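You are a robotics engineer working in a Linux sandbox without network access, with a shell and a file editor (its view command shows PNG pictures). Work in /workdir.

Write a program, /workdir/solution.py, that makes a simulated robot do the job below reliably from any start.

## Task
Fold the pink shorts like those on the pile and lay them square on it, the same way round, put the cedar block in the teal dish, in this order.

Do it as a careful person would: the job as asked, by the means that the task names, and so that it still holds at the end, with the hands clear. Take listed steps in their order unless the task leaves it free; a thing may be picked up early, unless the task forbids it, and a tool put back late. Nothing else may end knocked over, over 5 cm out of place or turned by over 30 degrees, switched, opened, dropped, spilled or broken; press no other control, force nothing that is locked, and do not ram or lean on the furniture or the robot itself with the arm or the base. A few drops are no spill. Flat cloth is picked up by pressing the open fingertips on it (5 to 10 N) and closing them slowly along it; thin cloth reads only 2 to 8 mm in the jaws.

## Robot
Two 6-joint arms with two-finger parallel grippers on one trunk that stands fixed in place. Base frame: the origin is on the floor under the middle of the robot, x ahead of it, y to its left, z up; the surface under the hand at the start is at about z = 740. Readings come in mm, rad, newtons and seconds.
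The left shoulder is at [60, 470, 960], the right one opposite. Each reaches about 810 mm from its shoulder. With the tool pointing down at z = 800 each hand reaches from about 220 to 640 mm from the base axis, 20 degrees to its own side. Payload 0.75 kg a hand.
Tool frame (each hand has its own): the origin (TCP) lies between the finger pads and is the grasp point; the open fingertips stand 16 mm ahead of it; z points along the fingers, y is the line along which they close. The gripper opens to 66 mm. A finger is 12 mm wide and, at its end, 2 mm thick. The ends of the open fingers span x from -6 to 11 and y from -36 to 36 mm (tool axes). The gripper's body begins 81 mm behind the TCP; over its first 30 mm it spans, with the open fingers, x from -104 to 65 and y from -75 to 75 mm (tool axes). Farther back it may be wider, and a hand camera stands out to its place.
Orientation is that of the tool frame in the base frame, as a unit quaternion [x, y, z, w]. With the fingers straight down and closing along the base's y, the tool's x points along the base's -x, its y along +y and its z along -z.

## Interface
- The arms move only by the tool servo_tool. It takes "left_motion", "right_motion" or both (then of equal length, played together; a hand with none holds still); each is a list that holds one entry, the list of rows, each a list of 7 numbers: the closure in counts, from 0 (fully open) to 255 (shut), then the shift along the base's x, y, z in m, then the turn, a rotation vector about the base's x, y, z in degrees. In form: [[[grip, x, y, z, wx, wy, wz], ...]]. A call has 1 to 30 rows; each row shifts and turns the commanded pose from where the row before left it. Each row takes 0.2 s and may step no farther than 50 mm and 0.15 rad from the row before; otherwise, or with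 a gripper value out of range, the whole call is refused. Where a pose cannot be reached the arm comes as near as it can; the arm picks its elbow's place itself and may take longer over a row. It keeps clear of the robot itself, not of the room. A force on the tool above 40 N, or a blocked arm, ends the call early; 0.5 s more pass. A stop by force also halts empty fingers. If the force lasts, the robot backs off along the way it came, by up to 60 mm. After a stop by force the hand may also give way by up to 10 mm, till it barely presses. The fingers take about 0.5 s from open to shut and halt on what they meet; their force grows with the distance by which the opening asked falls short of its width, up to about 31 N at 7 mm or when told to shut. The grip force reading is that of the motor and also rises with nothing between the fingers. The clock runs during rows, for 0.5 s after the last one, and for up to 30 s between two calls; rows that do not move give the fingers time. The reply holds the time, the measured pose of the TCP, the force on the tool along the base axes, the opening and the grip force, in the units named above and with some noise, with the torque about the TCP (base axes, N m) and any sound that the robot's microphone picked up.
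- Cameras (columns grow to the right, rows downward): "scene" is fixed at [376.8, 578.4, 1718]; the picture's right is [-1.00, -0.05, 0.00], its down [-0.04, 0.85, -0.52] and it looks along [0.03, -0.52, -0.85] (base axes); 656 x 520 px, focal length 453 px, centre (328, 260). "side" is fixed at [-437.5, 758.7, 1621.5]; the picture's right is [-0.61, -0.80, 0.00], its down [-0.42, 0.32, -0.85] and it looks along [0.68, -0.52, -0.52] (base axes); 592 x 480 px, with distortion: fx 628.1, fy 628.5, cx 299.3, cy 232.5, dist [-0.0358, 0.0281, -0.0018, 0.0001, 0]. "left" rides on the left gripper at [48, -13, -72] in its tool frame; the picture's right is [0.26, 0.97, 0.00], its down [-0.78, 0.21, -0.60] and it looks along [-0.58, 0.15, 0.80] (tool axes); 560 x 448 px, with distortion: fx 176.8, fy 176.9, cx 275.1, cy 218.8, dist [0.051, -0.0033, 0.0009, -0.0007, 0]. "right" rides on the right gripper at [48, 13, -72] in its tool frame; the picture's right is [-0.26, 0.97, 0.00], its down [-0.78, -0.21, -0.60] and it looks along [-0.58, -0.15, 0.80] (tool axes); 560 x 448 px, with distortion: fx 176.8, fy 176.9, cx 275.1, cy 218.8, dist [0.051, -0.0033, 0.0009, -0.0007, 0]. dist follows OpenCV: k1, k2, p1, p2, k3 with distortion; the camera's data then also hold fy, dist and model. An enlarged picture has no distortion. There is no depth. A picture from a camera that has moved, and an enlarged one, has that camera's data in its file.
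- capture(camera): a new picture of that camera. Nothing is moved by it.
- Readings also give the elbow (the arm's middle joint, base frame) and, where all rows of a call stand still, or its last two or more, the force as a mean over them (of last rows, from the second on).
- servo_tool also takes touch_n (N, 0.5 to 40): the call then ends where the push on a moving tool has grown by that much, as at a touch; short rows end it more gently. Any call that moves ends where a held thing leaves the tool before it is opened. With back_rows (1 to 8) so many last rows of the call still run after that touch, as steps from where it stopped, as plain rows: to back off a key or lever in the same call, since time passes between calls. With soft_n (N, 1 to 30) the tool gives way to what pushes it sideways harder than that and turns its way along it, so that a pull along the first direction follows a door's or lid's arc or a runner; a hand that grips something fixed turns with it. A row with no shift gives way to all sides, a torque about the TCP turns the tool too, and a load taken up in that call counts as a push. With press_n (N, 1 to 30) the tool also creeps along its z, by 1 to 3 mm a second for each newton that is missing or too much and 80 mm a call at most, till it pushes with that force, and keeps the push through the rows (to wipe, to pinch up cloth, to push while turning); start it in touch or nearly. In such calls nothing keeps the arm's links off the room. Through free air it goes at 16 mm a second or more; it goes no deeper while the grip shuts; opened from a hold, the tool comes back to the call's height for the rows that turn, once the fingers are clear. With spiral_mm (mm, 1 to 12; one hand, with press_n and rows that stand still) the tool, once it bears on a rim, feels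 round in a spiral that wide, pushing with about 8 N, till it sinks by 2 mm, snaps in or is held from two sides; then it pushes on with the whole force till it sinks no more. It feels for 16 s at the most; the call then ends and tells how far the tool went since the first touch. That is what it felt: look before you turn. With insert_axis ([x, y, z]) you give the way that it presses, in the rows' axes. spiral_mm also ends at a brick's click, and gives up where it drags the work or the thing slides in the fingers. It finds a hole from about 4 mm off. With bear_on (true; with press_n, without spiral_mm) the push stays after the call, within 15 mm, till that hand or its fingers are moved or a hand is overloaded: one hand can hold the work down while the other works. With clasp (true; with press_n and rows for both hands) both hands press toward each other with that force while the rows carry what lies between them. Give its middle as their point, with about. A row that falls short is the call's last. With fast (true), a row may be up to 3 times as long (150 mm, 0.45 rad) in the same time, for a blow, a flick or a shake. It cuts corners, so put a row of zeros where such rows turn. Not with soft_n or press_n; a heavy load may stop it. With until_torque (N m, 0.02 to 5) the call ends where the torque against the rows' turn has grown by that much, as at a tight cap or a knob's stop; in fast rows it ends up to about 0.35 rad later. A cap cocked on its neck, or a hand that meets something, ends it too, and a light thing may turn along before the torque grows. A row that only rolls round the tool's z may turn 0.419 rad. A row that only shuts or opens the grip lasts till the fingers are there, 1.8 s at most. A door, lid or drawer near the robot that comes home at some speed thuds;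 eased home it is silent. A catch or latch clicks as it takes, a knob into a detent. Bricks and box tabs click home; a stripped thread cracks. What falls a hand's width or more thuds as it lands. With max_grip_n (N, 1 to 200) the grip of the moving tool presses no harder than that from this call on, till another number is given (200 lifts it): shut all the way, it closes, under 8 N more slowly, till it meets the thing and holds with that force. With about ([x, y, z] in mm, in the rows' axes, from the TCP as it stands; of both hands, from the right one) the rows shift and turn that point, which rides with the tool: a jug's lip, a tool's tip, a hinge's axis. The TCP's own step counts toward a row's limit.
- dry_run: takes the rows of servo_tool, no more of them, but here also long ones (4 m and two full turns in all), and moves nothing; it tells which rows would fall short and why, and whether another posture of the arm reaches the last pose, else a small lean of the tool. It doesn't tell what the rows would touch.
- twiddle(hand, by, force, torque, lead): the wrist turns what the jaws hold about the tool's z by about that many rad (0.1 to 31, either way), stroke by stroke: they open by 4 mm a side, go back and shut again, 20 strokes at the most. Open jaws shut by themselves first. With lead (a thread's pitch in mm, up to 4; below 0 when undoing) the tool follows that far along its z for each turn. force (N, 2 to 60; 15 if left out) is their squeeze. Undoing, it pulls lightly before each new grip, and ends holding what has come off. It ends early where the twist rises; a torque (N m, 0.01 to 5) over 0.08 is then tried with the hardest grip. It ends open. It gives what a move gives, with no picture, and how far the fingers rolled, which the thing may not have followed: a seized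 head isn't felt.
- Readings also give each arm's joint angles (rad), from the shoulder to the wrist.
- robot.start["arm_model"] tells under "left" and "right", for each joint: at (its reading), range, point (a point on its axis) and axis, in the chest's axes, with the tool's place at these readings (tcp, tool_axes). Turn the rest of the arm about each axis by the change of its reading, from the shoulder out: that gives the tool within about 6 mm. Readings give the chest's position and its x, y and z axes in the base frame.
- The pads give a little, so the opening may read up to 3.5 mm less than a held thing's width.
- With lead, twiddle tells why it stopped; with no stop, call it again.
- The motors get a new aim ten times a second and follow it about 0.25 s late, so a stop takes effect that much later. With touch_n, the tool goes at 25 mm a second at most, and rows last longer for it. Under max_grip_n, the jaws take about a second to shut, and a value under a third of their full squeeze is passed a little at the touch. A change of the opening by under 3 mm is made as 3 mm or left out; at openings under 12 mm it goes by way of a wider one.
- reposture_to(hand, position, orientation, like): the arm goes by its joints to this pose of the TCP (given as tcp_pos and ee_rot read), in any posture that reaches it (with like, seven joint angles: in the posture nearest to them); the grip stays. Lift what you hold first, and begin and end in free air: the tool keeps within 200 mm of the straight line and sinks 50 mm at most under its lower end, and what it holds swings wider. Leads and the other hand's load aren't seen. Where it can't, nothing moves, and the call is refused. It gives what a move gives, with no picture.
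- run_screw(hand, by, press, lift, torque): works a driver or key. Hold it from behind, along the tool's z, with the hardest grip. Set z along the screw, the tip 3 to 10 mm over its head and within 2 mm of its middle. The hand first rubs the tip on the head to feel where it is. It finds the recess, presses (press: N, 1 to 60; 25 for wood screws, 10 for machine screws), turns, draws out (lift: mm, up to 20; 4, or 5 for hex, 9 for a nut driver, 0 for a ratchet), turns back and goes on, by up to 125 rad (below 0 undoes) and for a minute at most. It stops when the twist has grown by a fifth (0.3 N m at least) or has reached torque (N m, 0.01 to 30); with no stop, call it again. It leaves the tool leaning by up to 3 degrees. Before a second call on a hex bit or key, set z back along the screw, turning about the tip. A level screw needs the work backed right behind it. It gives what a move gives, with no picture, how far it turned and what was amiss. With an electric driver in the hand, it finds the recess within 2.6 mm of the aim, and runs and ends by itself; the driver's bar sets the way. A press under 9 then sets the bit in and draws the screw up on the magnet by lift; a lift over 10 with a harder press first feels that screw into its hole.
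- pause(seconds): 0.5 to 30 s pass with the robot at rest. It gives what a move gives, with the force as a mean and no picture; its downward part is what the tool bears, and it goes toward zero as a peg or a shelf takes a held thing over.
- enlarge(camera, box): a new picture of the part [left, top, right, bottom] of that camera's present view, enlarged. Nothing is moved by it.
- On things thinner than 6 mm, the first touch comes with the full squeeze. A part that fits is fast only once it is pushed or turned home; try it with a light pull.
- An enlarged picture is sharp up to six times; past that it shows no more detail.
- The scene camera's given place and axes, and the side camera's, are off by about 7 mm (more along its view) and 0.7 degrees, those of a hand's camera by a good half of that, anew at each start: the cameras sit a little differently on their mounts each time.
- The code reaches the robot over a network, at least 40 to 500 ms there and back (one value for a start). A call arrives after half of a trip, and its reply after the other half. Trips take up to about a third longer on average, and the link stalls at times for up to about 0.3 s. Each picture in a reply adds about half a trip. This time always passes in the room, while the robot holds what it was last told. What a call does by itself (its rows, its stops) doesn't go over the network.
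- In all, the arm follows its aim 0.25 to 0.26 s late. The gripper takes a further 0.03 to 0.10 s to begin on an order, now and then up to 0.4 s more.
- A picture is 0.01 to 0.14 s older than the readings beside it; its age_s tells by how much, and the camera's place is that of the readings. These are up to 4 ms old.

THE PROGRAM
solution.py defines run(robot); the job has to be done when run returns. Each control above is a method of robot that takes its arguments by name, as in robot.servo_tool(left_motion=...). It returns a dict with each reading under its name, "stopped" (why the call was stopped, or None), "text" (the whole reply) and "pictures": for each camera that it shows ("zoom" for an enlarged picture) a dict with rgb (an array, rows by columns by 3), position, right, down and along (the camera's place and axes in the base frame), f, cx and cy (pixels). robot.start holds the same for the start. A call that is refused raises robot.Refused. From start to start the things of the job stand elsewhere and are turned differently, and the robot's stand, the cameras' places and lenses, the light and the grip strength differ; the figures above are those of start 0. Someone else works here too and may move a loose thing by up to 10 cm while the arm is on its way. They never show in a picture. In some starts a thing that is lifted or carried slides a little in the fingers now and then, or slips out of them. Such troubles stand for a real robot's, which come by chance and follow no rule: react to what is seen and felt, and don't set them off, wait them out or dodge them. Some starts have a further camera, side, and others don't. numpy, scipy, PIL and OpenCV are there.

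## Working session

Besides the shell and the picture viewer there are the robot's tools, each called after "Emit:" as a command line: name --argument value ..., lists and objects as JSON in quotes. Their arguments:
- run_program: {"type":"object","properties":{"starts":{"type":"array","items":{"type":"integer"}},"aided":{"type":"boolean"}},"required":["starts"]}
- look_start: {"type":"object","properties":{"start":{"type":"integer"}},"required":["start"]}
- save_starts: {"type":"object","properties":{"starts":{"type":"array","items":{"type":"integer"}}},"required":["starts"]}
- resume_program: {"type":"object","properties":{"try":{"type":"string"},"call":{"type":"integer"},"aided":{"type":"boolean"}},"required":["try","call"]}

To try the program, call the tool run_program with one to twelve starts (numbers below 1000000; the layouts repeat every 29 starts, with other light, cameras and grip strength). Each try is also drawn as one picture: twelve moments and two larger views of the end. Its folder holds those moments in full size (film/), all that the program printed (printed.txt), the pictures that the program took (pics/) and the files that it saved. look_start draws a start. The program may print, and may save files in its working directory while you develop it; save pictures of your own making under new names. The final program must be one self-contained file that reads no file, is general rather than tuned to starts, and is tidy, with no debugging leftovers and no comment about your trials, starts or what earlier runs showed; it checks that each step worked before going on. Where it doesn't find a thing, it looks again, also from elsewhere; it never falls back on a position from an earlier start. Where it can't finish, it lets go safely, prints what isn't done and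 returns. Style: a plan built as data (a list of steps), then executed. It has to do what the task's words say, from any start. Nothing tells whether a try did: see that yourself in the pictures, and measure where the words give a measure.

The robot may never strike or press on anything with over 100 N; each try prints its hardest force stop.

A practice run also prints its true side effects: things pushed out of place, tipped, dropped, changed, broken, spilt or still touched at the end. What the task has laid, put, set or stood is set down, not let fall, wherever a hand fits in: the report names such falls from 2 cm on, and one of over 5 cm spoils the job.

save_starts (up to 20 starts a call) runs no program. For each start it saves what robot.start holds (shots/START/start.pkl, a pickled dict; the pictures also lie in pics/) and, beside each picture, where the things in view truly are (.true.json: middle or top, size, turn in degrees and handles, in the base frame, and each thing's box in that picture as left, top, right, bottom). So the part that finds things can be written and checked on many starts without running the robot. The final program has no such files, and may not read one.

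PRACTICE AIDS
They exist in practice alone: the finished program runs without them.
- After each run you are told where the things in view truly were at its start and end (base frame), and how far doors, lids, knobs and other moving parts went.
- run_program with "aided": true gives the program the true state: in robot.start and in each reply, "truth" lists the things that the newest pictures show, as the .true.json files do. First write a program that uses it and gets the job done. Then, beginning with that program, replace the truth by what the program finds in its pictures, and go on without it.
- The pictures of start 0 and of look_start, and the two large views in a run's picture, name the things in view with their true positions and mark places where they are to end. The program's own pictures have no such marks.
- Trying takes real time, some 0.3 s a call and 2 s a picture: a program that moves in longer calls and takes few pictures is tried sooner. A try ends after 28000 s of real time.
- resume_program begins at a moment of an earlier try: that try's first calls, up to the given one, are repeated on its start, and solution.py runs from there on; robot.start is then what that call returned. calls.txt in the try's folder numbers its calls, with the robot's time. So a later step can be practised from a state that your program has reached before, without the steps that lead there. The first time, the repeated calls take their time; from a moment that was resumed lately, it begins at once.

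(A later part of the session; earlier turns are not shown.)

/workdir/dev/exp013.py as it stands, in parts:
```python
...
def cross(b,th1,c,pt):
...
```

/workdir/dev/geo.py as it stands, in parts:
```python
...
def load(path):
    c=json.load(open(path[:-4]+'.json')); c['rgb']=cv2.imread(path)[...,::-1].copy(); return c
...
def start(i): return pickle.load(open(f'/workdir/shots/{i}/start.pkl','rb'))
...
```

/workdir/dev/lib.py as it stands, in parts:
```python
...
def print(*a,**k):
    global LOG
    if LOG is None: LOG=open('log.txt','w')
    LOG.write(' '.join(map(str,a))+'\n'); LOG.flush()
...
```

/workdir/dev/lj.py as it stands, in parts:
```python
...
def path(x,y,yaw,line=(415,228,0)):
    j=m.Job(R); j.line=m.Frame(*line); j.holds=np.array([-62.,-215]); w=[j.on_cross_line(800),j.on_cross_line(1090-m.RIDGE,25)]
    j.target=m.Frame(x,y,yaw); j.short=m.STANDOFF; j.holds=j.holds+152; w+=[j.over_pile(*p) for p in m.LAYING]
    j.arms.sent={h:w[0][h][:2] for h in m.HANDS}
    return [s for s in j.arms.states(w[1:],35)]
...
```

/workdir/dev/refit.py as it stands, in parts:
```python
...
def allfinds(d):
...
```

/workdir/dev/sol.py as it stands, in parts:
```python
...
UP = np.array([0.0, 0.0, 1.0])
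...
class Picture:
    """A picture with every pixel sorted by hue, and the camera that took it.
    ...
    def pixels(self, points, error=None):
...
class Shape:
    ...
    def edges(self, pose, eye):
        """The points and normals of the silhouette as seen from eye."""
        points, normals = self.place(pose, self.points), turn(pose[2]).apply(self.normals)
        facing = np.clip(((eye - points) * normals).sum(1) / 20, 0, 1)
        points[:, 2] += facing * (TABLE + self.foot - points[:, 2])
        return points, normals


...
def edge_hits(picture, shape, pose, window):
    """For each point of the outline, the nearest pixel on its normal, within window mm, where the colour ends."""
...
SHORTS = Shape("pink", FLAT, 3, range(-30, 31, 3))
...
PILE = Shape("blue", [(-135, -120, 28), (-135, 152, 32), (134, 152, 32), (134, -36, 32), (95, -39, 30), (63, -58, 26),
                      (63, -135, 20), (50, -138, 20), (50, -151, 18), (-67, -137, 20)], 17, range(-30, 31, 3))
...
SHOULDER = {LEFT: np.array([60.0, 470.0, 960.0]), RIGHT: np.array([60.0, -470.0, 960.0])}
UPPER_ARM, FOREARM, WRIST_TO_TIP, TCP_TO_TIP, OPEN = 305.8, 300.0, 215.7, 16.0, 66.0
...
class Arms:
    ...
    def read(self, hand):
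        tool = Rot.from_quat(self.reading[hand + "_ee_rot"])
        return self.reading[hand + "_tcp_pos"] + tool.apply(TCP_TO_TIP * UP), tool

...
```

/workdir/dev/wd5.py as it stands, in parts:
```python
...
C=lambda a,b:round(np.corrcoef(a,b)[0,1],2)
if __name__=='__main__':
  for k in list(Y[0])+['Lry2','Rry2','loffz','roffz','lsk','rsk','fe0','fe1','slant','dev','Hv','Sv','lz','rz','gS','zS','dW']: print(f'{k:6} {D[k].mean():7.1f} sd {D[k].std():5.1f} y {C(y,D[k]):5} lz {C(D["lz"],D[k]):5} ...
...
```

```bash
cd /workdir/dev; ls -t *.py | head -80 | xargs -n1 sh -c 'echo "$0: $(head -c 150 $0 | tr "\n" " ")"' | cut -c1-170; head -20 ../runs/039_start9/calls.txt | cut -c1-200; cat ../runs/039_start9/pics/002*.json | head -c 700; ls ../runs/039_start9/pics | head -30
```

```text
wd5.py: import io,contextlib with contextlib.redirect_stdout(io.StringIO()):     from wd4 import * Y=[] for n in N:     r,s=n.split('/'); L=open(f'/workdir/ru
wd4.py: from wd3 import * X=[] for n in N:     r,s=n.split('/'); L=open(f'/workdir/runs/{r}_start{s}/log.txt').read(); T=L[L.index('STEP take_across'):]; pose
wd3.py: import sys,glob,re,json,itertools,numpy as np sys.path.insert(0,'/workdir/dev'); import sol rows=[];N=[] for d in sorted(sum([glob.glob(f'/workdir/run
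sol.py: import re from dataclasses import dataclass from itertools import compress  import cv2 import numpy as np from scipy.ndimage import map_coordinates fr
final.py: """Fold the pink shorts, lay them on the pile, then put the cedar block in the teal dish.  The shorts are folded in half along their middle line and t
p0.py: """Fold the pink shorts, lay them on the pile, then put the cedar block in the teal dish.  The shorts are folded in half along their middle line and t
mock.py: import sys; sys.path.insert(0,'/workdir/dev') import numpy as np, geo, sol as m from scipy.spatial.transform import Rotation as R import os,inspect sr
p3.py: # ---------------------------------------------------------------- the job  class Failed(Exception):     """A step that cannot be made good."""   CLOT
p2_038.py: @dataclass class Shape:     """An outline in a thing's own frame: its corners (u, v, height) run clockwise, its sides reach down to foot.      Each be
p3_038.py: # ---------------------------------------------------------------- the job  class Failed(Exception):     """A step that cannot be made good."""   CLOT
wd2.py: import numpy as np,sys,glob,re,json,itertools sys.path.insert(0,'/workdir/dev'); import sol A=np.load('/workdir/dev/wd.npy'); names='W Wseen Len Lseen
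wd.py: import sys,glob,re,json,numpy as np sys.path.insert(0,'/workdir/dev'); import sol A=[];N=[] for d in sorted(sum([glob.glob(f'/workdir/runs/{r}_start*'
bd.py: from po import * A=[] for d in sorted(sum([glob.glob(f'/workdir/runs/{r}_start*') for r in sys.argv[1:]],[])):     L=open(d+'/log.txt').read()     if 
p2.py: @dataclass class Shape:     """An outline in a thing's own frame: its corners (u, v, height) run clockwise, its sides reach down to foot.      Each be
lj2.py: from lj import * import glob,re,json for d in sorted(sum([glob.glob(f'/workdir/runs/{r}_start*') for r in sys.argv[1:]],[])):     L=open(d+'/log.txt')
lj.py: """lj.py x y yaw: the left arm's joints along the way over the pile""" import sys; sys.path.insert(0,'/workdir/dev') import numpy as np, geo, sol as m
sq.py: """sq.py RUN/START:first:last ...: the scene pictures between two calls, seen from above the pile""" import sys,glob,cv2,json,re,numpy as np sys.path.
rl.py: """rl.py RUN: every lay of every start""" import sys,glob,re,json,numpy as np J=lambda a:str(np.round(a).astype(int).tolist()).replace(' ','') def out
p2_037.py: @dataclass class Shape:     """An outline in a thing's own frame: its corners (u, v, height) run clockwise, its sides reach down to foot.      Each be
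p3_037.py: # ---------------------------------------------------------------- the job  class Failed(Exception):     """A step that cannot be made good."""   CLOT
pz.py: import sys,glob,re,json,numpy as np for step,end in(('fetch_pile','see_cross_line'),('return_pile','deliver_block')):     A=[]     for d in sorted(sum
po3.py: from po import * EDGES = [(90, -10, 70, 20, 3), (90, -135, -30, 20, 3), (0, 60, 150, 18, 12), (0, -40, 50, 22, 14), (-90, -70, 90, 14, 2)] def offset(
po2.py: from po import * A=[] for d in sorted(sum([glob.glob(f'/workdir/runs/{r}_start*') for r in sys.argv[1:]],[])):     if 'SNAP laid2' not in open(d+'/log
po.py: """offline check of the overhang estimator on the laid2 pictures""" import sys,glob,cv2,json,re,numpy as np sys.path.insert(0,'/workdir/dev') from geo
rt.py: import sys,glob,json,re,numpy as np sys.path.insert(0,'/workdir/dev') import tv, sol as m out=[] for r in sys.argv[1:]:   for d in sorted(glob.glob(f'
tv.py: import sys,glob,cv2,json,re,numpy as np sys.path.insert(0,'/workdir/dev') from geo import * import sol def pics(d,tag='test',k=0):     L=open(d+'/log.
pin2.py: import sys,glob,re,json,numpy as np for r in sys.argv[1:]:   for d in sorted(glob.glob(f'/workdir/runs/{r}_start*'),key=lambda f:int(f.split('start')[
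p3_033.py: # ---------------------------------------------------------------- the job  class Failed(Exception):     """A step that cannot be made good."""   CLOT
p2_033.py: @dataclass class Shape:     """An outline in a thing's own frame: its corners (u, v, height) run clockwise, its sides reach down to foot.      Each be
pin.py: import sys,glob,re for r in sys.argv[1:]:   for d in sorted(glob.glob(f'/workdir/runs/{r}_start*'),key=lambda f:int(f.split('start')[1])):     L=open(
hfit.py: import sys,glob,numpy as np sys.path.insert(0,'/workdir/dev') import sol; from sol import *; from hv import halved; from refit import pic from multipr
p3_032.py: # ---------------------------------------------------------------- the job  class Failed(Exception):     """A step that cannot be made good."""   CLOT
p2_032.py: @dataclass class Shape:     """An outline in a thing's own frame: its corners (u, v, height) run clockwise, its sides reach down to foot.      Each be
hv.py: """hv.py RUN starts: overlay of the last HALVED fit in the fixed cameras""" import sys,glob,json,re,numpy as np,cv2 sys.path.insert(0,'/workdir/dev') 
edge.py: import sys,glob,pickle,json,numpy as np,cv2 sys.path.insert(0,'/workdir/dev'); import sol as m tiles=[] for s in range(29):     d=f'/workdir/shots/{s}
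res.py: """res.py RUN: one line per start""" import sys,glob,re,json,numpy as np np.set_printoptions(suppress=True,linewidth=220); A=[] J=lambda a:str(np.roun
mv.py: import sys,glob,cv2,json,numpy as np sys.path.insert(0,'/workdir/dev') from geo import * import sol # usage: mv.py view cols width run tags [starts]  
harness.py: """logging only""" import os,sys,time,pickle,numpy as np,json START=int(os.getcwd().split('start')[-1].split('_')[0]) LOG=open('log.txt','w'); T0=time
iron.py: import sys; sys.path.insert(0,'/workdir/dev') import numpy as np, cv2 from sol import * def go(robot,steps):     arms=Arms(robot); arms.opening={h:0.0
leg2.py: import sys,pickle,json,numpy as np sys.path.insert(0,'/workdir/dev') import sol; from sol import *; from refit import pic def hull(pictures,frame,us,v
legtest.py: import sys,glob,json,re,numpy as np,pickle,os sys.path.insert(0,'/workdir/dev') import sol; from sol import *; from refit import pic,A def prep(d):   
halve2.py: import sys,numpy as np,pickle sys.path.insert(0,'/workdir/dev') import sol; from sol import *; from refit import * np.set_printoptions(suppress=True,p
halvefit.py: import sys,glob,json,re,numpy as np,pickle sys.path.insert(0,'/workdir/dev') import sol; from sol import *; from refit import * np.set_printoptions(su
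refv.py: """refv.py step name cams cols W starts""" import pickle,sys,cv2,numpy as np sys.path.insert(0,'/workdir/dev') import sol; from refit import pic R=pic
refsum.py: import pickle,numpy as np,sys,collections np.set_printoptions(suppress=True,precision=1,linewidth=200) R=pickle.load(open('/workdir/dev/refit.pkl','rb
refit.py: """refit.py: redo calibration and all finds of runs with the present code; stores to refit.pkl""" import sys,glob,json,re,numpy as np,pickle sys.path.
p1.py: import re from dataclasses import dataclass from itertools import compress  import cv2 import numpy as np from scipy.ndimage import map_coordinates fr
sol026.py: import re from dataclasses import dataclass from itertools import compress  import cv2 import numpy as np from scipy.ndimage import map_coordinates fr
p3_026.py: # ---------------------------------------------------------------- the job  class Failed(Exception):     """A step that cannot be made good."""   CLOT
p2_026.py: @dataclass class Shape:     """An outline in a thing's own frame: its corners (u, v, height) run clockwise, its sides reach down to foot.      Each be
p1_026.py: import re from dataclasses import dataclass from itertools import compress  import cv2 import numpy as np from scipy.ndimage import map_coordinates fr
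post.py: import sys,glob,json,re,numpy as np,pickle sys.path.insert(0,'/workdir/dev') import sol; from sol import *; from fitv import finds,picture; from geo i
fitv.py: """fitv.py RUN SHAPE INDEX cams cols width [starts]: the pictures of the INDEXth FIND of SHAPE, rectified, with the logged outline""" import sys,glob,
foldgeo.py: import re,glob,sys,json,numpy as np np.set_printoptions(linewidth=200,suppress=True) rows=[] for d in sorted(sum([glob.glob(f'/workdir/runs/{r}_start*
p3_025.py: # ---------------------------------------------------------------- the job  class Failed(Exception):     """A step that cannot be made good."""   CLOT
p2_025.py: @dataclass class Shape:     """An outline in a thing's own frame: its corners (u, v, height) run clockwise, its sides reach down to foot.      Each be
le.py: from lm import * import re,types for run in sys.argv[1:]:     for d in sorted(glob.glob(f'/workdir/runs/{run}_start*'),key=lambda f:int(f.split('start
p2_023.py: @dataclass class Shape:     """An outline in a thing's own frame: its corners (u, v, height) run clockwise, its sides reach down to foot.      Each be
p3_023.py: # ---------------------------------------------------------------- the job  class Failed(Exception):     """A step that cannot be made good."""   CLOT
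lm.py: import sys,glob,json,numpy as np sys.path.insert(0,'/workdir/dev') from geo import * import sol from sol import * def pic(d,n,cam,st):     caps=[int(l
pv.py: import sys,glob,cv2,numpy as np # usage: pv.py run nth tags starts : crops of the right camera near the fingers run,nth,tags=sys.argv[1],int(sys.argv[
ps.py: import sys,glob,re,json,numpy as np run=sys.argv[1] for f in sorted(glob.glob(f'/workdir/runs/{run}_start*/log.txt'),key=lambda f:int(f.split('start')
sum.py: import sys,re,glob run=sys.argv[1]; pats=sys.argv[2] fs=sorted(glob.glob(f'/workdir/runs/{run}_start*/log.txt'),key=lambda f:int(f.split('start')[1].s
p2_021.py: @dataclass class Shape:     """An outline in a thing's own frame: its corners (u, v, height) run clockwise, its sides reach down to foot.      Each be
p3_021.py: # ---------------------------------------------------------------- the job  class Failed(Exception):     """A step that cannot be made good."""   CLOT
hs.py: import sys,glob,re,json,numpy as np # halving statistics per try: retreat, widths, distance between the hem corners and waist corners for run in sys.a
p3_019.py: # ---------------------------------------------------------------- the job  class Failed(Exception):     """A step that cannot be made good."""   CLOT
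e1.py: """pinch statistics""" import numpy as np, harness from harness import I, log def run(m, robot, kind, seed):     w=harness.install(m,robot); job=m.Job
slit.py: import sys,glob,json,cv2,numpy as np sys.path.insert(0,'/workdir/dev') from geo import *; import sol,re ims=[]; run=sys.argv[1]; cam=sys.argv[2] if le
fitj.py: import sys,glob,json,cv2,numpy as np,re sys.path.insert(0,'/workdir/dev') from geo import *; import sol run=sys.argv[1]; ims=[] for d in sorted(glob.g
t4.py: import sys,time,pickle; sys.path.insert(0,'/workdir/dev') from sol import * import geo C=pickle.load(open('/workdir/dev/cal40.pkl','rb')); R={} for i 
t3.py: import sys,time,pickle; sys.path.insert(0,'/workdir/dev') from vis import * import geo U,V=np.meshgrid(np.arange(170,-170,-.5),np.arange(190,-190,-.5)
vis.py: from dataclasses import dataclass  import cv2 import numpy as np from scipy.ndimage import map_coordinates from scipy.optimize import least_squares fr
t2.py: import sys,time; sys.path.insert(0,'/workdir/dev') from vis import * import geo COL=np.array([(200,180,140),(255,90,160),(60,90,255),(0,220,200),(150,
t1.py: import sys; sys.path.insert(0,'/workdir/dev') from geo import * ims=[] for i,c in((26,'scene'),(7,'scene'),(13,'right')):     s=start(i); T=truth(i); 
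stat.py: import sys; sys.path.insert(0,'/workdir/dev') from geo import * def patch(cam,P):     uv=project(cam,P); ok=np.isfinite(uv).all(1); uv=uv[ok].round().
geo.py: import numpy as np, cv2, pickle, json, glob def project(cam, P):     P=np.asarray(P,float); d=P-np.asarray(cam['position'])     x=d@np.asarray(cam['ri
calrun.py: import sys; sys.path.insert(0,'dev') from cal import * np.set_printoptions(precision=1,suppress=True,linewidth=200) ax=lambda c:np.c_[c['right'],c['do
cal.py: import sys; sys.path.insert(0,'/workdir/dev') from geo import * from scipy.optimize import least_squares from scipy import ndimage as ni from scipy.sp
exp013.py: import sys; sys.path.insert(0,'/workdir/dev') from lib import * L,Rr='left','right' def P3(p,z): return np.array([p[0],p[1],z],float) def about(u,deg)
1 1.2 s servo_tool
2 1.2 s capture
3 1.4 s capture
4 1.6 s capture
5 2.0 s capture
6 4.8 s servo_tool
7 4.8 s capture
8 5.1 s capture
9 5.3 s capture
10 8.1 s servo_tool
11 9.3 s servo_tool
12 10.4 s servo_tool
13 11.2 s servo_tool
14 12.9 s servo_tool
15 13.9 s servo_tool
16 15.9 s servo_tool
17 15.9 s capture
18 16.1 s capture
19 16.4 s capture
20 16.6 s capture
{"position": [282.5, 194.3, 1148.4], "right": [-0.255, 0.9669, 0.003], "down": [0.7781, 0.2033, 0.5944], "along": [0.5741, 0.1539, -0.8041], "f": 176.8, "cx": 275.1, "cy": 218.8, "fy": 176.9, "dist": [0.051, -0.0033, 0.0009, -0.0007, 0], "model": "radial", "age_s": 0.039}000_left.json
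000_left.png
000_right.json
000_right.png
000_scene.json
000_scene.png
000_side.json
000_side.png
002_left.json
002_left.png
003_right.json
003_right.png
004_scene.json
004_scene.png
005_side.json
005_side.png
007_left.json
007_left.png
008_scene.json
008_scene.png
009_side.json
009_side.png
019_left.json
019_left.png
020_right.json
020_right.png
021_scene.json
021_scene.png
022_side.json
022_side.png
```

```bash
cd /workdir/dev; cat refit.py | head -40; sed -n 1,40p geo.py; nproc; grep -n "FIND\|STEP\|CAL" ../runs/039_start9/log.txt | cut -c1-210 | head -40; python3 - <<'E'
import pickle
s=pickle.load(open('/workdir/shots/0/start.pkl','rb')); print(s['arm_model']['left'])
E
```

```text
"""refit.py: redo calibration and all finds of runs with the present code; stores to refit.pkl"""
import sys,glob,json,re,numpy as np,pickle
sys.path.insert(0,'/workdir/dev')
import sol; from sol import *; from geo import load
from multiprocessing import Pool
def allfinds(d):
    L=open(d+'/log.txt').read().split('\n'); st=json.load(open(d+'/state.json'))
    caps=[int(l.split()[0]) for l in open(d+'/calls.txt') if 'capture' in l or 'enlarge' in l]; al=[f for f in sorted(glob.glob(f'{d}/pics/*.png')) if '/000_' not in f]; files=dict(zip(caps,al))
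    out=[]; n=0; step=''
    for l in L:
        if l[:1].isdigit(): n=int(l.split()[0])
        elif l.startswith('STEP'): step=l.split()[1]
        elif l.startswith(' SNAP'): n=int(l.split()[2])
        elif l.startswith(' n: off'): n+=len([c for c in('scene','side') if c in st['errors']])
        elif l.startswith(' FIND'):
            hands=re.findall(r' ([lr])(\[[^]]*\])off',l); k=len(hands)+sum(c in st['errors'] for c in('scene','side'))
            if not out: n+=k+1
            F=[files[i] for i in range(n+1,n+k+1) if i in files]; n+=k
            w=l.split(); pose=np.array(json.loads(w[2])); tr=pose[:3]-json.loads(w[3][3:]) if w[3].startswith('err') else None
            out.append((step,w[1],pose,tr,F))
    return al[:2+len([c for c in('scene','side') if c in st['errors']])],out
def pic(f,errors):
    cam=f[:-4].split('_')[-1]; c=load(f); piv=np.array(c['position'])+100.2*np.array(c['along'])-12.7*np.array(c['down']) if cam in HANDS else None
    P=Picture(cam,c,errors.get(cam,np.zeros(6)),piv); P.rgb=c['rgb']; return P
class A:
    skew={}; offset={}
def work(d):
    cal,F=allfinds(d); L=open(d+'/log.txt').read()
    E=Eyes.__new__(Eyes); E.arms=A(); E.errors={}; E.look=lambda h:[pic(f,{}) for f in cal]
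    pose=E.calibrate(SHORTS); m=re.search(r'CAL (\S+) (\S+)',L); neck=np.array(json.loads(m[1]))[:2]-json.loads(m[2])
    out=[dict(d=d,step='cal',name='SHORTS',pose=pose,err=np.r_[pose[:2]-neck,0],old=np.r_[json.loads(m[2]),0],e=dict(E.errors))]
    for step,name,old,tr,fs in F:
        if WANT and name not in WANT: continue
        P=[pic(f,E.errors) for f in fs]; sh=[0]
        sol.note=lambda k,*a: sh.__setitem__(0,(a[1],a[3])) if k=='find' else 0
        E.find(getattr(sol,name),P,near=(*old[:2],130)); pose,share=sh[0]
        w=lambda e:np.r_[e[:2],(e[2]+45)%90-45]
        out.append(dict(d=d,step=step,name=name,pose=pose,oldpose=old,err=None if tr is None else w(pose[:3]-tr),old=None if tr is None else w(old[:3]-tr),share=share,e={p.camera:p.error for p in P},fs=fs))
    return out
WANT=[]
import numpy as np, cv2, pickle, json, glob
def project(cam, P):
    P=np.asarray(P,float); d=P-np.asarray(cam['position'])
    x=d@np.asarray(cam['right']); y=d@np.asarray(cam['down']); z=d@np.asarray(cam['along'])
    z=np.where(z<1,np.nan,z)
    x=x/z; y=y/z
    if 'dist' in cam:
        k1,k2,p1,p2,k3=cam['dist']; r2=x*x+y*y
        r2=np.where(r2>5,np.nan,r2)
        g=1+k1*r2+k2*r2**2+k3*r2**3
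        x,y=x*g+2*p1*x*y+p2*(r2+2*x*x), y*g+p1*(r2+2*y*y)+2*p2*x*y
    return np.stack([cam['f']*x+cam['cx'], cam.get('fy',cam['f'])*y+cam['cy']],-1)
def top(cam, z=742, x=(100,900), y=(-800,600), s=1.5):
    xs=np.arange(x[1],x[0],-s); ys=np.arange(y[1],y[0],-s)
    X,Y=np.meshgrid(xs,ys,indexing='ij')
    uv=np.nan_to_num(project(cam,np.stack([X,Y,np.full_like(X,z)],-1)),nan=-10).astype(np.float32)
    return cv2.remap(cam['rgb'],uv[...,0],uv[...,1],cv2.INTER_LINEAR)
def grid(im,x=(100,900), y=(-800,600), s=1.5, step=100):
    im=im.copy()
    for X in range(int(np.floor(x[0]/step))*step+step,x[1],step):
        r=int((x[1]-X)/s); im[r]=im[r]*0.6+100; cv2.putText(im,str(X),(0,r),0,0.4,(255,255,0),1)
    for Y in range(int(np.floor(y[0]/step))*step+step,y[1],step):
        c=int((y[1]-Y)/s); im[:,c]=im[:,c]*0.6+100; cv2.putText(im,str(Y),(c,12),0,0.4,(255,255,0),1)
    return im
def load(path):
    c=json.load(open(path[:-4]+'.json')); c['rgb']=cv2.imread(path)[...,::-1].copy(); return c
def truth(i):
    th={}
    for f in glob.glob(f'/workdir/shots/{i}/pics/*.true.json'):
        for t in json.load(open(f))['things']: th.setdefault(t['name'],{}).update(t)
    return th
def start(i): return pickle.load(open(f'/workdir/shots/{i}/start.pkl','rb'))
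def fulltruth(i):
    th={}
    for j in range(i%29,40,29): 
        for k,v in truth(j).items(): th.setdefault(k,v)
    th.update(truth(i)); return th
2
2:STEP survey W=1
5: FIND DISH [429.4,364.9,-5.0] err[-0.6,1.9,-1.0] 0.84 0.95 l[0.2,-0.1,0.1,-1.0,-0.9,2.3]off[-4,1,7]
6:STEP centre_shorts W=19
7: CAL [666.3,-8.8,-0.0] [-2,1] left[-3.0,3.0,1.5,-2.7,1.8,5.2] right[-0.7,3.8,1.3,-0.9,-6.4,5.1] scene[-0.5,-0.1,-0.0,1.5,-1.8,-1.0] side[-0.0,-0.3,0.1,2.1,6.5,-5.3] [[-3,2,0],[-1,-6,0]]
15: FIND SHORTS [655.0,78.5,7.0]  0.87 0.79 l[0.1,0.8,-0.3,0.5,2.5,7.6]off[-2,4,13] r[-0.3,0.3,-0.3,-1.5,-2.3,1.2]off[-2,-9,6]
16:STEP join_legs W=92
24:STEP take_middle W=132
26: FIND JOINED [673.7,76.3,6.2,46.8,12.1,-3.2,-6.6]  0.87 0.75 l[-0.2,-0.7,0.5,0.6,0.8,2.1]off[-2,3,7] r[-0.9,-1.2,1.5,-2.7,-1.9,7.4]off[-4,-8,13]
37:STEP halve W=269
44:STEP see_halved W=379
47: FIND HALVED [677.7,236.9,-2.4,-10.1,-3.9,-14.2,-5.8]  0.9 0.9
49:STEP fetch_pile W=391
52: FIND PILE [331.0,-493.5,5.5] err[-4.0,2.5,-0.5] 0.8 0.84 r[0.2,-0.2,-0.1,0.3,0.0,1.8]off[-1,-6,7]
62: FIND PILE [333.8,-344.2,17.5] err[-2.2,-0.2,-0.5] 0.86 0.9 r[1.4,0.2,0.0,-1.4,3.3,1.3]off[-2,-3,6]
71: FIND PILE [335.1,-217.4,14.3] err[-2.9,0.6,0.3] 0.87 0.78 r[-0.1,-0.1,-0.1,-0.8,-0.5,0.8]off[-2,-7,6]
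72:STEP see_cross_line W=446
75: FIND HALVED [681.5,229.0,-4.8,-2.9,-16.5,-19.6,1.0]  0.89 0.85
77:STEP measure_pile W=457
79: FIND PILE [336.2,-218.6,14.2] err[-1.8,-0.6,0.2] 0.86 0.89 l[0.7,-1.1,0.8,2.4,3.1,7.1]off[0,5,12] r[0.4,0.1,-0.8,-3.2,-0.2,2.9]off[-4,-7,8]
80:STEP take_across W=467
93:STEP raise_across W=644
95:STEP lay_on_pile W=674
117:STEP let_go W=880
123:STEP see_packet W=974
128:STEP return_pile W=983
137: FIND PACKET [352.1,-368.4,8.2] err[0.1,-8.4,0.2] 0.89 1.0 r[0.9,0.3,0.3,-1.3,1.9,1.4]off[-2,-5,7]
146: FIND PACKET [311.2,-499.4,-3.9] err[-2.8,-12.4,0.1] 0.82 0.88 r[2.6,-0.0,0.2,-0.7,6.4,0.8]off[-2,0,6]
155: FIND PACKET [323.2,-434.3,4.1] err[-0.8,-8.3,0.1] 0.82 0.95 r[2.1,0.1,0.6,-1.2,5.0,0.3]off[-2,-1,5]
164: FIND PACKET [338.6,-510.9,5.1] err[-0.4,-13.9,0.1] 0.84 0.99 r[2.4,-0.0,0.1,-0.6,6.1,1.4]off[-2,0,6]
165:STEP deliver_block W=1274
168: FIND BLOCK [592.6,-421.9,55.0] err[-1.4,-2.9,-2.0] 0.55 1.0 r[1.2,0.3,0.6,-0.9,4.1,-0.2]off[-2,-2,5]
171: FIND BLOCK [602.8,-423.7,-36.8] err[8.8,-4.7,-3.8] 0.54 0.58 r[0.1,-0.1,0.0,0.8,1.1,0.9]off[0,-5,6]
173: FIND BLOCK [593.8,-421.3,57.2] err[-0.2,-2.3,0.2] 0.64 1.0 r[0.3,0.3,0.0,-2.4,2.3,0.7]off[-3,-4,6]
185: FIND BLOCK [414.5,-23.5,3.1] err[-0.5,0.5,2.1] 0.73 1.0 l[0.5,0.1,0.2,-0.8,2.3,0.7]off[-4,4,6]
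188: FIND BLOCK [415.0,-24.0,1.7] err[0.0,-0.0,0.7] 0.7 1.0 l[0.4,0.2,0.1,-2.1,3.5,0.5]off[-5,5,6]
194: FIND DISH [427.7,360.1,-5.6] err[-2.3,-2.9,-1.6] 0.54 0.79 l[0.2,-0.1,0.2,2.1,2.7,-0.7]off[-1,4,4]
201: FIND BLOCK [426.6,365.2,-15.8] err[-1.4,4.2,-1.8] 0.79 1.0 l[-0.1,-0.1,-0.0,0.1,-0.2,1.4]off[-3,2,7]
{'at': [0.69639, 0.08395, 0.0, 1.61303, 0.00017, 1.46224, 0.69377], 'range': [[-3.05433, 3.05433], [-1.81514, 1.22173], [0.0, 0.0], [0.03491, 3.10669], [-3.05433, 3.05433], [-1.8326, 2.19911], [-3.05433, 3.05433]], 'point': [[60.0, 470.0, -48.0], [60.0, 470.0, 0.0], [60.0, 470.0, 0.0], [124.8, 415.8, 294.0], [277.0, 288.5, 268.8], [353.1, 224.9, 256.2], [351.7, 226.1, 151.5]], 'axis': [[0.0, 0.0, -1.0], [0.6414, 0.7672, 0.0], [0.0, 0.0, 0.0], [0.6414, 0.7672, 0.0], [-0.7611, 0.6364, 0.1257], [0.6414, 0.7672, -0.0001], [0.0135, -0.0111, 0.9998]], 'slides': [False, False, False, False, False, False, False], 'tcp': [350.5, 227.1, 56.5], 'tool_axes': [[-0.9999, 0.0017, 0.0127], [0.0018, 0.9999, 0.0111], [-0.0127, 0.0111, -0.9999]]}
```

```bash
cd /workdir/dev; cat > kin1.py <<'E'
"""per-picture hand camera errors with the things at their true poses"""
import sys,glob,json,re,pickle,numpy as np
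sys.path.insert(0,'/workdir/dev')
import sol; from sol import *; from geo import load; from refit import allfinds
from multiprocessing import Pool
def toolof(c,h):
    s=1 if h=='left' else -1; M=np.array([[.26*s,.97,0],[-.78,.21*s,-.6],[-.58,.15*s,.8]]).T; U,_,V=np.linalg.svd(M); M=U@V
    T=np.array([c['right'],c['down'],c['along']]).T@M.T; tcp=np.array(c['position'])-T@[48,-13*s,-72]; return tcp+T@[0,0,16],T
def fit(f,shape,pose,e0):
    h=f[:-4].split('_')[-1]; c=load(f); tip,T=toolof(c,h); P=Picture(h,c,e0,tip); sp=np.repeat([4.,15.],3); e=np.array(e0,float)
    for w in (30,18,10,7,5):
        P.error=e; found,pix,out,scale=edge_hits(P,shape,pose,w); pts=shape.edges(pose,P.place)[0][found]
        def mis(g):
            m=((P.pixels(pts,g)-pix)*out).sum(1)/np.hypot(1,scale*w/5); return np.r_[(g-e0)/sp,.4*np.sign(m)*np.sqrt(np.log1p(m*m))]
        r=least_squares(mis,e,x_scale=sp,max_nfev=20); e=r.x
    def lin(g): return .4*((P.pixels(pts,g)-pix)*out).sum(1)/np.hypot(1,scale)
    m=lin(e); J=np.array([(lin(e+1e-3*d)-m)/1e-3 for d in np.eye(6)]).T/np.sqrt(1+(m/.4)**2)[:,None]
    return dict(h=h,tip=tip,T=T,e=e,info=J.T@J,e0=np.array(e0),share=found.mean(),f=f)
def work(d):
    L=open(d+'/log.txt').read(); st=json.load(open(d+'/state.json')); out=[]
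    m=re.search(r'CAL (\S+) (\S+)',L); neck=np.array(json.loads(m[1]))[:2]-json.loads(m[2])
    al=sorted(glob.glob(d+'/pics/*.png')); E=st['errors']
    for h in HANDS:
        fs=[f for f in al if f.endswith(h+'.png')]
        for f,tag in zip(fs[:2],('start','survey')): out.append(dict(fit(f,SHORTS,np.array([*neck,0.]),np.array(E[h])),tag=tag))
    for step,name,old,tr,fs in allfinds(d)[1]:
        if name=='PILE' and tr is not None:
            for f in fs:
                h=f[:-4].split('_')[-1]
                if h in HANDS: out.append(dict(fit(f,PILE,tr,np.array(E[h])),tag=step))
    return d,out
if __name__=='__main__':
    ds=[d for r in sys.argv[1:] for d in sorted(glob.glob(f'/workdir/runs/{r}_start*')) if 'STEP take_across' in open(d+'/log.txt').read()]
    R=dict(Pool(2).map(work,ds)); pickle.dump(R,open('kin.pkl','wb'))
    np.set_printoptions(precision=1,suppress=True,linewidth=200)
    for d in ds[-4:]:
        print(d)
        for o in R[d]: print('  ',o['h'],o['tag'],o['tip'].round(),o['e'],round(o['share'],2),np.sqrt(np.diag(np.linalg.inv(o['info']+np.diag(np.repeat([4.,15.],3)**-2.)))))
E
time python3 kin1.py 033 037 038 039
```

```text
/workdir/runs/039_start229
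   left start [326. 134. 988.] [ 1.2  1.  -0.5  1.9 15.1  6. ] 0.56 [0.4 0.3 0.3 1.7 2.6 1.1]
   left survey [ 332.  206. 1057.] [ 1.   1.  -0.6  1.3 14.1  5.2] 0.58 [0.5 0.3 0.2 2.2 3.6 1.9]
   right start [ 325. -134.  975.] [-1.6 -1.   4.4  4.1 -3.2  6.1] 0.56 [0.4 0.3 0.2 1.6 2.2 1.1]
   right survey [ 331. -208. 1054.] [-2.  -0.7  4.1  2.7 -2.   5.7] 0.58 [0.3 0.3 0.2 2.2 2.2 1.5]
   right fetch_pile [ 351. -455. 1083.] [ -0.8  -2.3   3.6 -18.3  -8.1   6.9] 0.89 [1.3 1.  0.4 6.1 8.5 2.9]
   right fetch_pile [ 396. -342. 1084.] [ -1.8  -2.    4.  -11.1  -4.5   8.6] 0.84 [1.3 1.2 0.4 7.4 8.2 1.7]
   right fetch_pile [ 384. -198. 1083.] [-2.1 -2.8  3.4 -9.  -2.2  6.3] 0.8 [1.3 1.2 0.4 7.7 8.4 1.7]
   left measure_pile [364. -12. 926.] [ 1.6 -0.3 -0.2  4.4  3.8  9.4] 0.67 [0.7 1.  0.5 5.3 6.2 2. ]
   right measure_pile [ 397. -252.  933.] [-3.2 -2.3  4.1 -6.3  0.3 10.3] 0.73 [0.7 0.8 0.4 3.4 2.6 1.6]
/workdir/runs/039_start44
   left start [343.  83. 974.] [-0.4  2.6  0.6  0.7 16.3  2.2] 0.53 [0.7 0.3 0.3 1.5 3.9 0.9]
   left survey [ 333.  207. 1059.] [ 0.2  2.3  0.6 -3.7  9.  -1.1] 0.52 [0.9 0.5 0.2 3.2 5.5 3.8]
   right start [ 305. -736. 1003.] [-0.2  4.3  1.   0.9 -9.6  0.3] 0.0 [ 4.  4.  4. 15. 15. 15.]
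   right survey [ 328. -213. 1061.] [  0.1   4.4   0.8   0.7 -10.   -0.2] 0.65 [0.3 0.3 0.2 2.2 1.9 1.5]
   right fetch_pile [ 351. -450. 1081.] [  4.1   1.7   1.5 -11.1 -12.8   3.6] 0.98 [1.  1.2 0.3 7.2 6.1 3.8]
   right fetch_pile [ 384. -389. 1081.] [ 2.3  2.6  0.2 -9.7 -8.5 -0.5] 0.83 [1.2 1.2 0.4 7.2 7.9 1.8]
   right fetch_pile [ 382. -229. 1081.] [-0.1  2.9  0.4 -6.  -6.9 -2. ] 0.71 [1.3 1.3 0.5 7.7 8.5 1.6]
   left measure_pile [350. -34. 927.] [ 2.2  0.6  0.9 -7.1  4.5  4.8] 0.58 [0.7 1.5 0.6 7.1 6.9 2.8]
   right measure_pile [ 390. -276.  932.] [ 0.1  2.  -0.8 -3.   1.5  0.3] 0.76 [0.6 0.8 0.4 3.  2.3 1.4]
/workdir/runs/039_start55
   left start [ 340.   92. 1009.] [ 1.3  1.1 -0.2  4.3  5.2 -1.9] 0.6 [0.2 0.3 0.2 1.9 1.6 1. ]
   left survey [ 332.  208. 1058.] [ 0.8  1.2 -0.3  3.3  4.7 -1.8] 0.58 [0.3 0.4 0.2 2.3 2.3 1.6]
   right start [ 374. -182.  976.] [-1.5 -0.2  3.7 10.5 -8.6  0.4] 0.41 [0.6 0.3 0.3 2.9 3.2 1.2]
   right survey [ 332. -210. 1054.] [-2.  -0.7  3.3  5.4 -6.2  1.2] 0.54 [0.4 0.4 0.3 2.4 2.7 1.6]
   right fetch_pile [ 353. -454. 1084.] [ -1.2  -2.3   3.1 -15.7 -10.2   2.2] 0.9 [1.2 1.  0.4 5.9 7.9 2.7]
   right fetch_pile [ 398. -342. 1084.] [-2.4 -2.   2.6 -8.5 -4.5  3.1] 0.81 [1.3 1.2 0.4 7.4 8.4 1.6]
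   right fetch_pile [ 386. -204. 1081.] [-2.  -2.9  2.6 -7.7 -7.3  1.6] 0.81 [1.3 1.2 0.4 7.4 8.1 1.7]
   left measure_pile [362. -16. 929.] [ 1.6  0.2 -0.3 -0.6 -3.9  4.2] 0.67 [0.7 1.1 0.5 5.4 6.1 2.1]
   right measure_pile [ 404. -255.  932.] [-3.7 -3.6  3.5 -8.1  5.7  5.4] 0.66 [0.7 1.  0.4 3.7 2.6 1.4]
/workdir/runs/039_start9
   left start [337. 106. 973.] [-2.6  3.6  2.2  4.3  2.   5.4] 0.46 [0.2 0.3 0.3 3.2 1.5 1. ]
   left survey [ 330.  208. 1060.] [-2.9  3.   1.5 -0.7  0.5  5.8] 0.52 [0.3 0.4 0.3 2.9 2.  1.6]
   right start [ 367. -197. 1014.] [  0.1   4.4   1.5   5.1 -11.5   5.3] 0.35 [1.  0.5 0.3 3.8 5.8 2. ]
   right survey [ 334. -209. 1059.] [-0.6  4.   1.4  1.8 -8.7  5.5] 0.43 [0.3 0.5 0.4 3.6 2.2 1.9]
   right fetch_pile [ 353. -451. 1082.] [ 2.9  2.3  2.2 -8.8 -5.9  9.2] 0.84 [1.3 1.4 0.4 8.4 8.4 2.1]
   right fetch_pile [ 352. -350. 1081.] [ 0.5  2.6  1.8 -8.7 -2.   6.4] 0.71 [1.3 1.4 0.5 8.8 8.7 1.5]
   right fetch_pile [ 345. -225. 1079.] [-1.   2.3  0.9 -7.9 -6.4  5.9] 0.66 [1.4 1.5 0.5 9.2 9.1 1.8]
   left measure_pile [290. -31. 929.] [-1.2  1.2  3.2 -4.3  1.9 16.9] 0.57 [0.9 1.3 0.7 6.8 7.5 3.4]
   right measure_pile [ 348. -272.  932.] [-0.6  2.4 -0.  -8.7 -4.9  9.3] 0.71 [0.6 1.  0.4 3.9 2.5 1.6]
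real	1m23.308s
user	1m37.971s
sys	0m8.795s
```

```bash
cd /workdir/dev; cat > kin2.py <<'E'
import sys,pickle,re,json,numpy as np
sys.path.insert(0,'/workdir/dev')
from sol import *
np.set_printoptions(precision=1,suppress=True,linewidth=200)
R=pickle.load(open('/workdir/dev/kin.pkl','rb'))
def jac(h,tip,T):
    along=T[:,2]; w=tip-WRIST_TO_TIP*along-SHOULDER[h]; span=np.linalg.norm(w); sw=np.arctan2(w[1],w[0])
    drop=np.arccos(w[2]/span)-np.arccos(np.clip((UPPER_ARM**2+span**2-FOREARM**2)/(2*UPPER_ARM*span),-1,1))
    el=UPPER_ARM*np.array([np.sin(drop)*np.cos(sw),np.sin(drop)*np.sin(sw),np.cos(drop)]); fo=(w-el)/np.linalg.norm(w-el); side=np.array([-np.sin(sw),np.cos(sw),0]); hi=np.cross(fo,along); hi/=np.linalg.norm(hi)
    A=np.array([UP,side,side,fo,hi,along]); P=np.array([0*w,0*w,el,w,w,w])+SHOULDER[h]
    J=np.c_[A,np.cross(A,tip-P)*np.pi/180].T
    masses=[(SHOULDER[h]+el/2,.6,1),(SHOULDER[h]+(el+w)/2,.5,2),(tip-110*along,1.,5)]
    tau=np.array([sum(m*np.cross(c-P[i],-UP)@A[i] for c,m,k in masses if k>=i) for i in range(6)])/500
    return J,tau
def mount(h,tip,T):
    s=1 if h=='left' else -1; cam=T@[48,-13*s,-88]
    return np.c_[np.r_[T,np.cross(T.T,-cam).T*np.pi/180],np.r_[np.zeros((3,3)),T]]
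if __name__=='__main__':
    SJ=np.array([2,2,2,3,3,3.]); SM=np.array([.3,.3,.3,2.5,2.5,3]); out=[]
    for d,O in R.items():
        for h in HANDS:
            H=np.diag(np.r_[SJ,SM]**-2.); b=np.zeros(12); OO=[o for o in O if o['h']==h and o['share']>.3]
            for o in OO:
                J=np.c_[jac(h,o['tip'],o['T'])[0],mount(h,o['tip'],o['T'])]; C=np.linalg.inv(o['info']+np.diag(np.repeat([4.,15.],3)**-2.))+np.diag(np.repeat([.3,1.5],3)**2); o['J'],o['W']=J,np.linalg.inv(C)
                H+=J.T@o['W']@J; b+=J.T@o['W']@o['e']
            x=np.linalg.solve(H,b); out.append((int(d.split('start')[1])%29,h,d.split('/')[-1],x,[(o['tag'],o['e']-o['J']@x,o['W']) for o in OO]))
    out.sort(key=lambda t:t[:3])
    for l,h,n,x,res in out:
        if l in(13,15,26,9,6): print(l,h,n,x,'chi',np.array([r@W@r for _,r,W in res]))
    for h in HANDS:
        X=np.array([o[3] for o in out if o[1]==h]); print(h,'mean',X.mean(0),'sd',X.std(0)); print((np.corrcoef(X[:,:6].T)*100).round().astype(int))
        for tag in('start','survey','fetch_pile','measure_pile'):
            r=np.array([r for o in out if o[1]==h for t,r,W in o[4] if t==tag])
            if len(r): print(h,tag,r.mean(0),r.std(0))
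E
python3 kin2.py
```

```text
6 left 038_start6 [ 0.3  0.3 -0.4  2.7  2.1 -2.7  0.2  0.1  0.  -6.2 -2.5  0.6] chi [1.9 2.9 4.6]
6 right 038_start6 [-0.8 -0.9  1.5  3.8 -1.9  3.8  0.1 -0.1  0.  -0.5  0.3  1. ] chi [2.2 2.3 4.4 4.1 2.8]
9 left 033_start38 [ 1.6 -1.2  0.7 -4.2  0.1 -0.7 -0.3  0.1 -0.  -2.4  0.2  1.8] chi [0.6 0.7 4.8]
9 left 038_start9 [ 2.1 -2.1  2.1 -4.  -0.3  0.5 -0.1 -0.   0.1 -2.9 -5.  -2.3] chi [ 6.3  2.2 14.6]
9 left 039_start9 [ 1.7 -1.2  0.3 -3.9  0.6  0.1 -0.1  0.2  0.  -4.1 -1.   0.1] chi [3.9 0.8 9.4]
9 right 033_start38 [-2.1  1.1 -1.5  2.4  3.7 -3.  -0.1 -0.1 -0.1 -3.4  2.6 -2.1] chi [2.9 3.1 2.6 2.1 1.5 4. ]
9 right 038_start9 [-1.7  0.2 -1.3  2.1  3.8 -3.   0.1  0.  -0.1 -3.2  1.5 -1.9] chi [3.9 2.8 2.5 1.  1.  1.5 1.2 2.9 5.5]
9 right 039_start9 [-2.4  0.6 -1.6  2.4  3.9 -3.7  0.1 -0.1 -0.1 -2.1  1.9 -2.4] chi [1.8 1.6 1.8 1.4 2.1 4.2]
13 left 033_start42 [ 1.7 -1.3  0.2 -2.8  1.   1.9 -0.   0.1  0.  -1.6 -1.7 -1.9] chi [0.7 0.1 2.5]
13 left 037_start100 [ 1.8 -1.9  1.5 -3.   0.2  2.6 -0.1 -0.   0.1 -2.  -3.8 -3.7] chi [2.9 0.9 5.8]
13 left 038_start129 [ 1.3 -0.7  0.1 -3.1  0.7  2.3  0.   0.3  0.1 -2.5 -2.3 -1.3] chi [3.3 0.3 6.5]
13 left 039_start129 [ 1.3 -0.9  0.4 -3.2  0.5  2.1 -0.   0.3  0.1 -2.8 -2.3 -1.8] chi [3.2 0.3 6.8]
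13 left 039_start216 [ 1.  -1.5  1.9 -2.9 -0.7  1.5 -0.1 -0.1  0.1 -6.9 -3.6 -0.2] chi [5.  2.5 8.5]
13 right 033_start42 [ 0.6 -1.7  1.   1.1 -1.9  1.5 -0.1 -0.1  0.  -1.4  0.9 -0.1] chi [3.9 2.7 4.3 2.3 4.3]
13 right 037_start100 [ 0.5 -1.6  1.1  0.9 -2.1  0.9  0.1  0.1  0.  -1.2 -1.9  1. ] chi [4.7 1.8 3.7 2.1 5.1]
13 right 038_start129 [ 0.8 -1.2  1.3  0.9 -2.3  1.6  0.2 -0.   0.  -2.2 -0.8  0.5] chi [5.9 2.9 3.5 2.7 6.1]
13 right 039_start129 [ 0.9 -1.2  1.1  0.8 -2.2  1.2  0.2 -0.   0.  -1.7 -0.9  0.7] chi [5.5 2.  6.6 2.4 4.2]
13 right 039_start216 [ 0.6 -1.2  0.7  1.1 -1.7  1.2 -0.1 -0.1 -0.  -2.   1.5 -0.7] chi [4.8 2.5 4.  4.5 2.6]
15 left 037_start131 [ 1.3 -1.1  1.4 -0.9  1.4  0.2  0.2  0.1  0.1 -2.1 -4.5 -4.2] chi [1.3 1.4 4.8]
15 left 038_start44 [ 1.4 -1.5  2.3 -1.1  1.   0.8  0.3  0.1  0.1 -1.8 -3.3 -1.9] chi [2.4 1.4 6.8]
15 left 039_start218 [ 1.1 -0.8  1.4 -0.6  1.   0.5  0.4  0.   0.1 -2.9 -4.5 -0.7] chi [ 5.7  2.9 10.4]
15 left 039_start44 [ 1.1 -1.   1.4 -1.1  1.4  0.5  0.1  0.3  0.  -2.4 -1.4 -0.9] chi [2.6 0.6 5.7]
15 right 037_start131 [-1.4  0.1 -1.4  2.7  3.5 -2.2  0.1  0.  -0.1 -2.1  2.4 -2.2] chi [5.4 6.6 2.2 1.2 5.6]
15 right 038_start44 [-1.7  0.3 -0.6  2.9  2.5 -2.3  0.2  0.1  0.  -2.6 -3.7  1. ] chi [3.4 7.  1.2 2.6 4.9]
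15 right 039_start218 [-1.6  0.4 -0.6  2.9  2.5 -2.   0.2 -0.3 -0.  -5.7 -1.  -0.1] chi [1.7 1.9 9.1 2.2 5.1 5.9]
15 right 039_start44 [-1.8  0.6 -1.   2.9  2.7 -2.4  0.2  0.1  0.  -2.1 -3.6  1. ] chi [2.5 8.  1.8 1.4 3.6]
26 left 037_start142 [ 0.7 -0.5  0.3 -0.4  1.2  1.   0.   0.1  0.  -2.3 -1.7 -1.9] chi [0.2 0.5 2.8]
26 left 038_start55 [ 0.6 -0.   0.  -0.3  1.3  0.7 -0.2  0.   0.  -4.4 -1.1  0.5] chi [1.  0.8 4. ]
26 left 039_start200 [ 1.  -0.2 -0.5 -0.4  1.9  1.3  0.   0.2  0.1 -4.3 -2.5 -1.3] chi [0.5 1.6 5. ]
26 left 039_start229 [ 1.3 -1.3  0.8 -0.   1.7  1.7 -0.2  0.1  0.  -1.8  0.6 -0.5] chi [0.7 0.7 2.7]
26 left 039_start55 [ 0.6  0.  -0.  -0.2  1.3  0.8 -0.2  0.1  0.  -3.9 -1.1  0.8] chi [1.  0.5 3.9]
26 right 037_start142 [ 0.5  0.1 -1.1 -2.2  1.6 -2.9  0.3  0.1 -0.  -0.2  0.2 -0.2] chi [ 5.1  3.7 14.3  4.   1.4  8.9]
26 right 038_start55 [ 0.4  0.1 -0.8 -2.   1.2 -2.9  0.2  0.1 -0.  -2.3 -0.6  0.8] chi [ 4.7  1.7 13.1  3.7  2.1 13.2]
26 right 039_start200 [ 0.7  0.3 -0.8 -2.4  1.2 -3.2  0.3 -0.4 -0.  -1.4  0.6  0.3] chi [ 5.9  3.2 17.2  5.6  5.8 13.1]
26 right 039_start229 [ 0.2 -0.1 -1.2 -1.9  1.7 -3.7  0.   0.  -0.1  0.1  2.3 -1.1] chi [ 1.9  3.2 13.6  3.3  2.8  7.6]
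26 right 039_start55 [ 0.3  0.1 -0.8 -1.9  1.3 -2.9  0.2  0.  -0.  -2.2 -0.6  0.6] chi [ 5.3  2.2 13.6  3.   3.1 13.6]
left mean [ 1.  -0.9  0.6 -1.3  0.8  1.  -0.   0.1  0.  -3.2 -1.9 -0.6] sd [0.9 0.6 0.8 2.4 1.5 1.2 0.2 0.1 0.  2.2 1.4 2.2]
[[100 -11  17 -86  49  48]
 [-11 100 -79  39  63   1]
 [ 17 -79 100 -39 -55  -4]
 [-86  39 -39 100  -8 -38]
 [ 49  63 -55  -8 100  34]
 [ 48   1  -4 -38  34 100]]
left start [-0.1  0.3  0.   2.   0.4 -1.2] [0.4 0.3 0.1 2.4 2.1 1.1]
left survey [-0.1  0.3  0.   2.3  0.4 -0.6] [0.3 0.2 0.1 1.6 1.7 1. ]
left measure_pile [ 0.6 -1.   0.2 -5.2 -1.2  2.9] [0.4 0.7 0.3 3.5 3.1 1.2]
right mean [-0.3 -0.3 -0.1  0.6  0.6 -0.4  0.1 -0.1 -0.  -1.7 -0.   0. ] sd [1.2 0.7 0.9 2.4 1.7 2.  0.2 0.2 0.  1.8 1.9 1.1]
[[100 -33  35 -87 -62  15]
 [-33 100 -73  -9  76 -43]
 [ 35 -73 100   6 -91  56]
 [-87  -9   6 100  21  19]
 [-62  76 -91  21 100 -56]
 [ 15 -43  56  19 -56 100]]
right start [ 0.1  0.4  0.1  2.8 -1.7 -2. ] [0.3 0.3 0.2 2.3 1.7 1.2]
right survey [ 0.2  0.6  0.1  3.5 -1.4 -2.6] [0.3 0.3 0.2 2.3 1.3 1.4]
right fetch_pile [ 0.5 -1.4  0.1 -8.1 -3.3  0. ] [0.6 0.7 0.3 4.  3.8 1.4]
right measure_pile [-0.9 -1.2 -0.5 -4.8  3.8  1.8] [0.5 0.6 0.3 2.2 1.8 1.1]
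```

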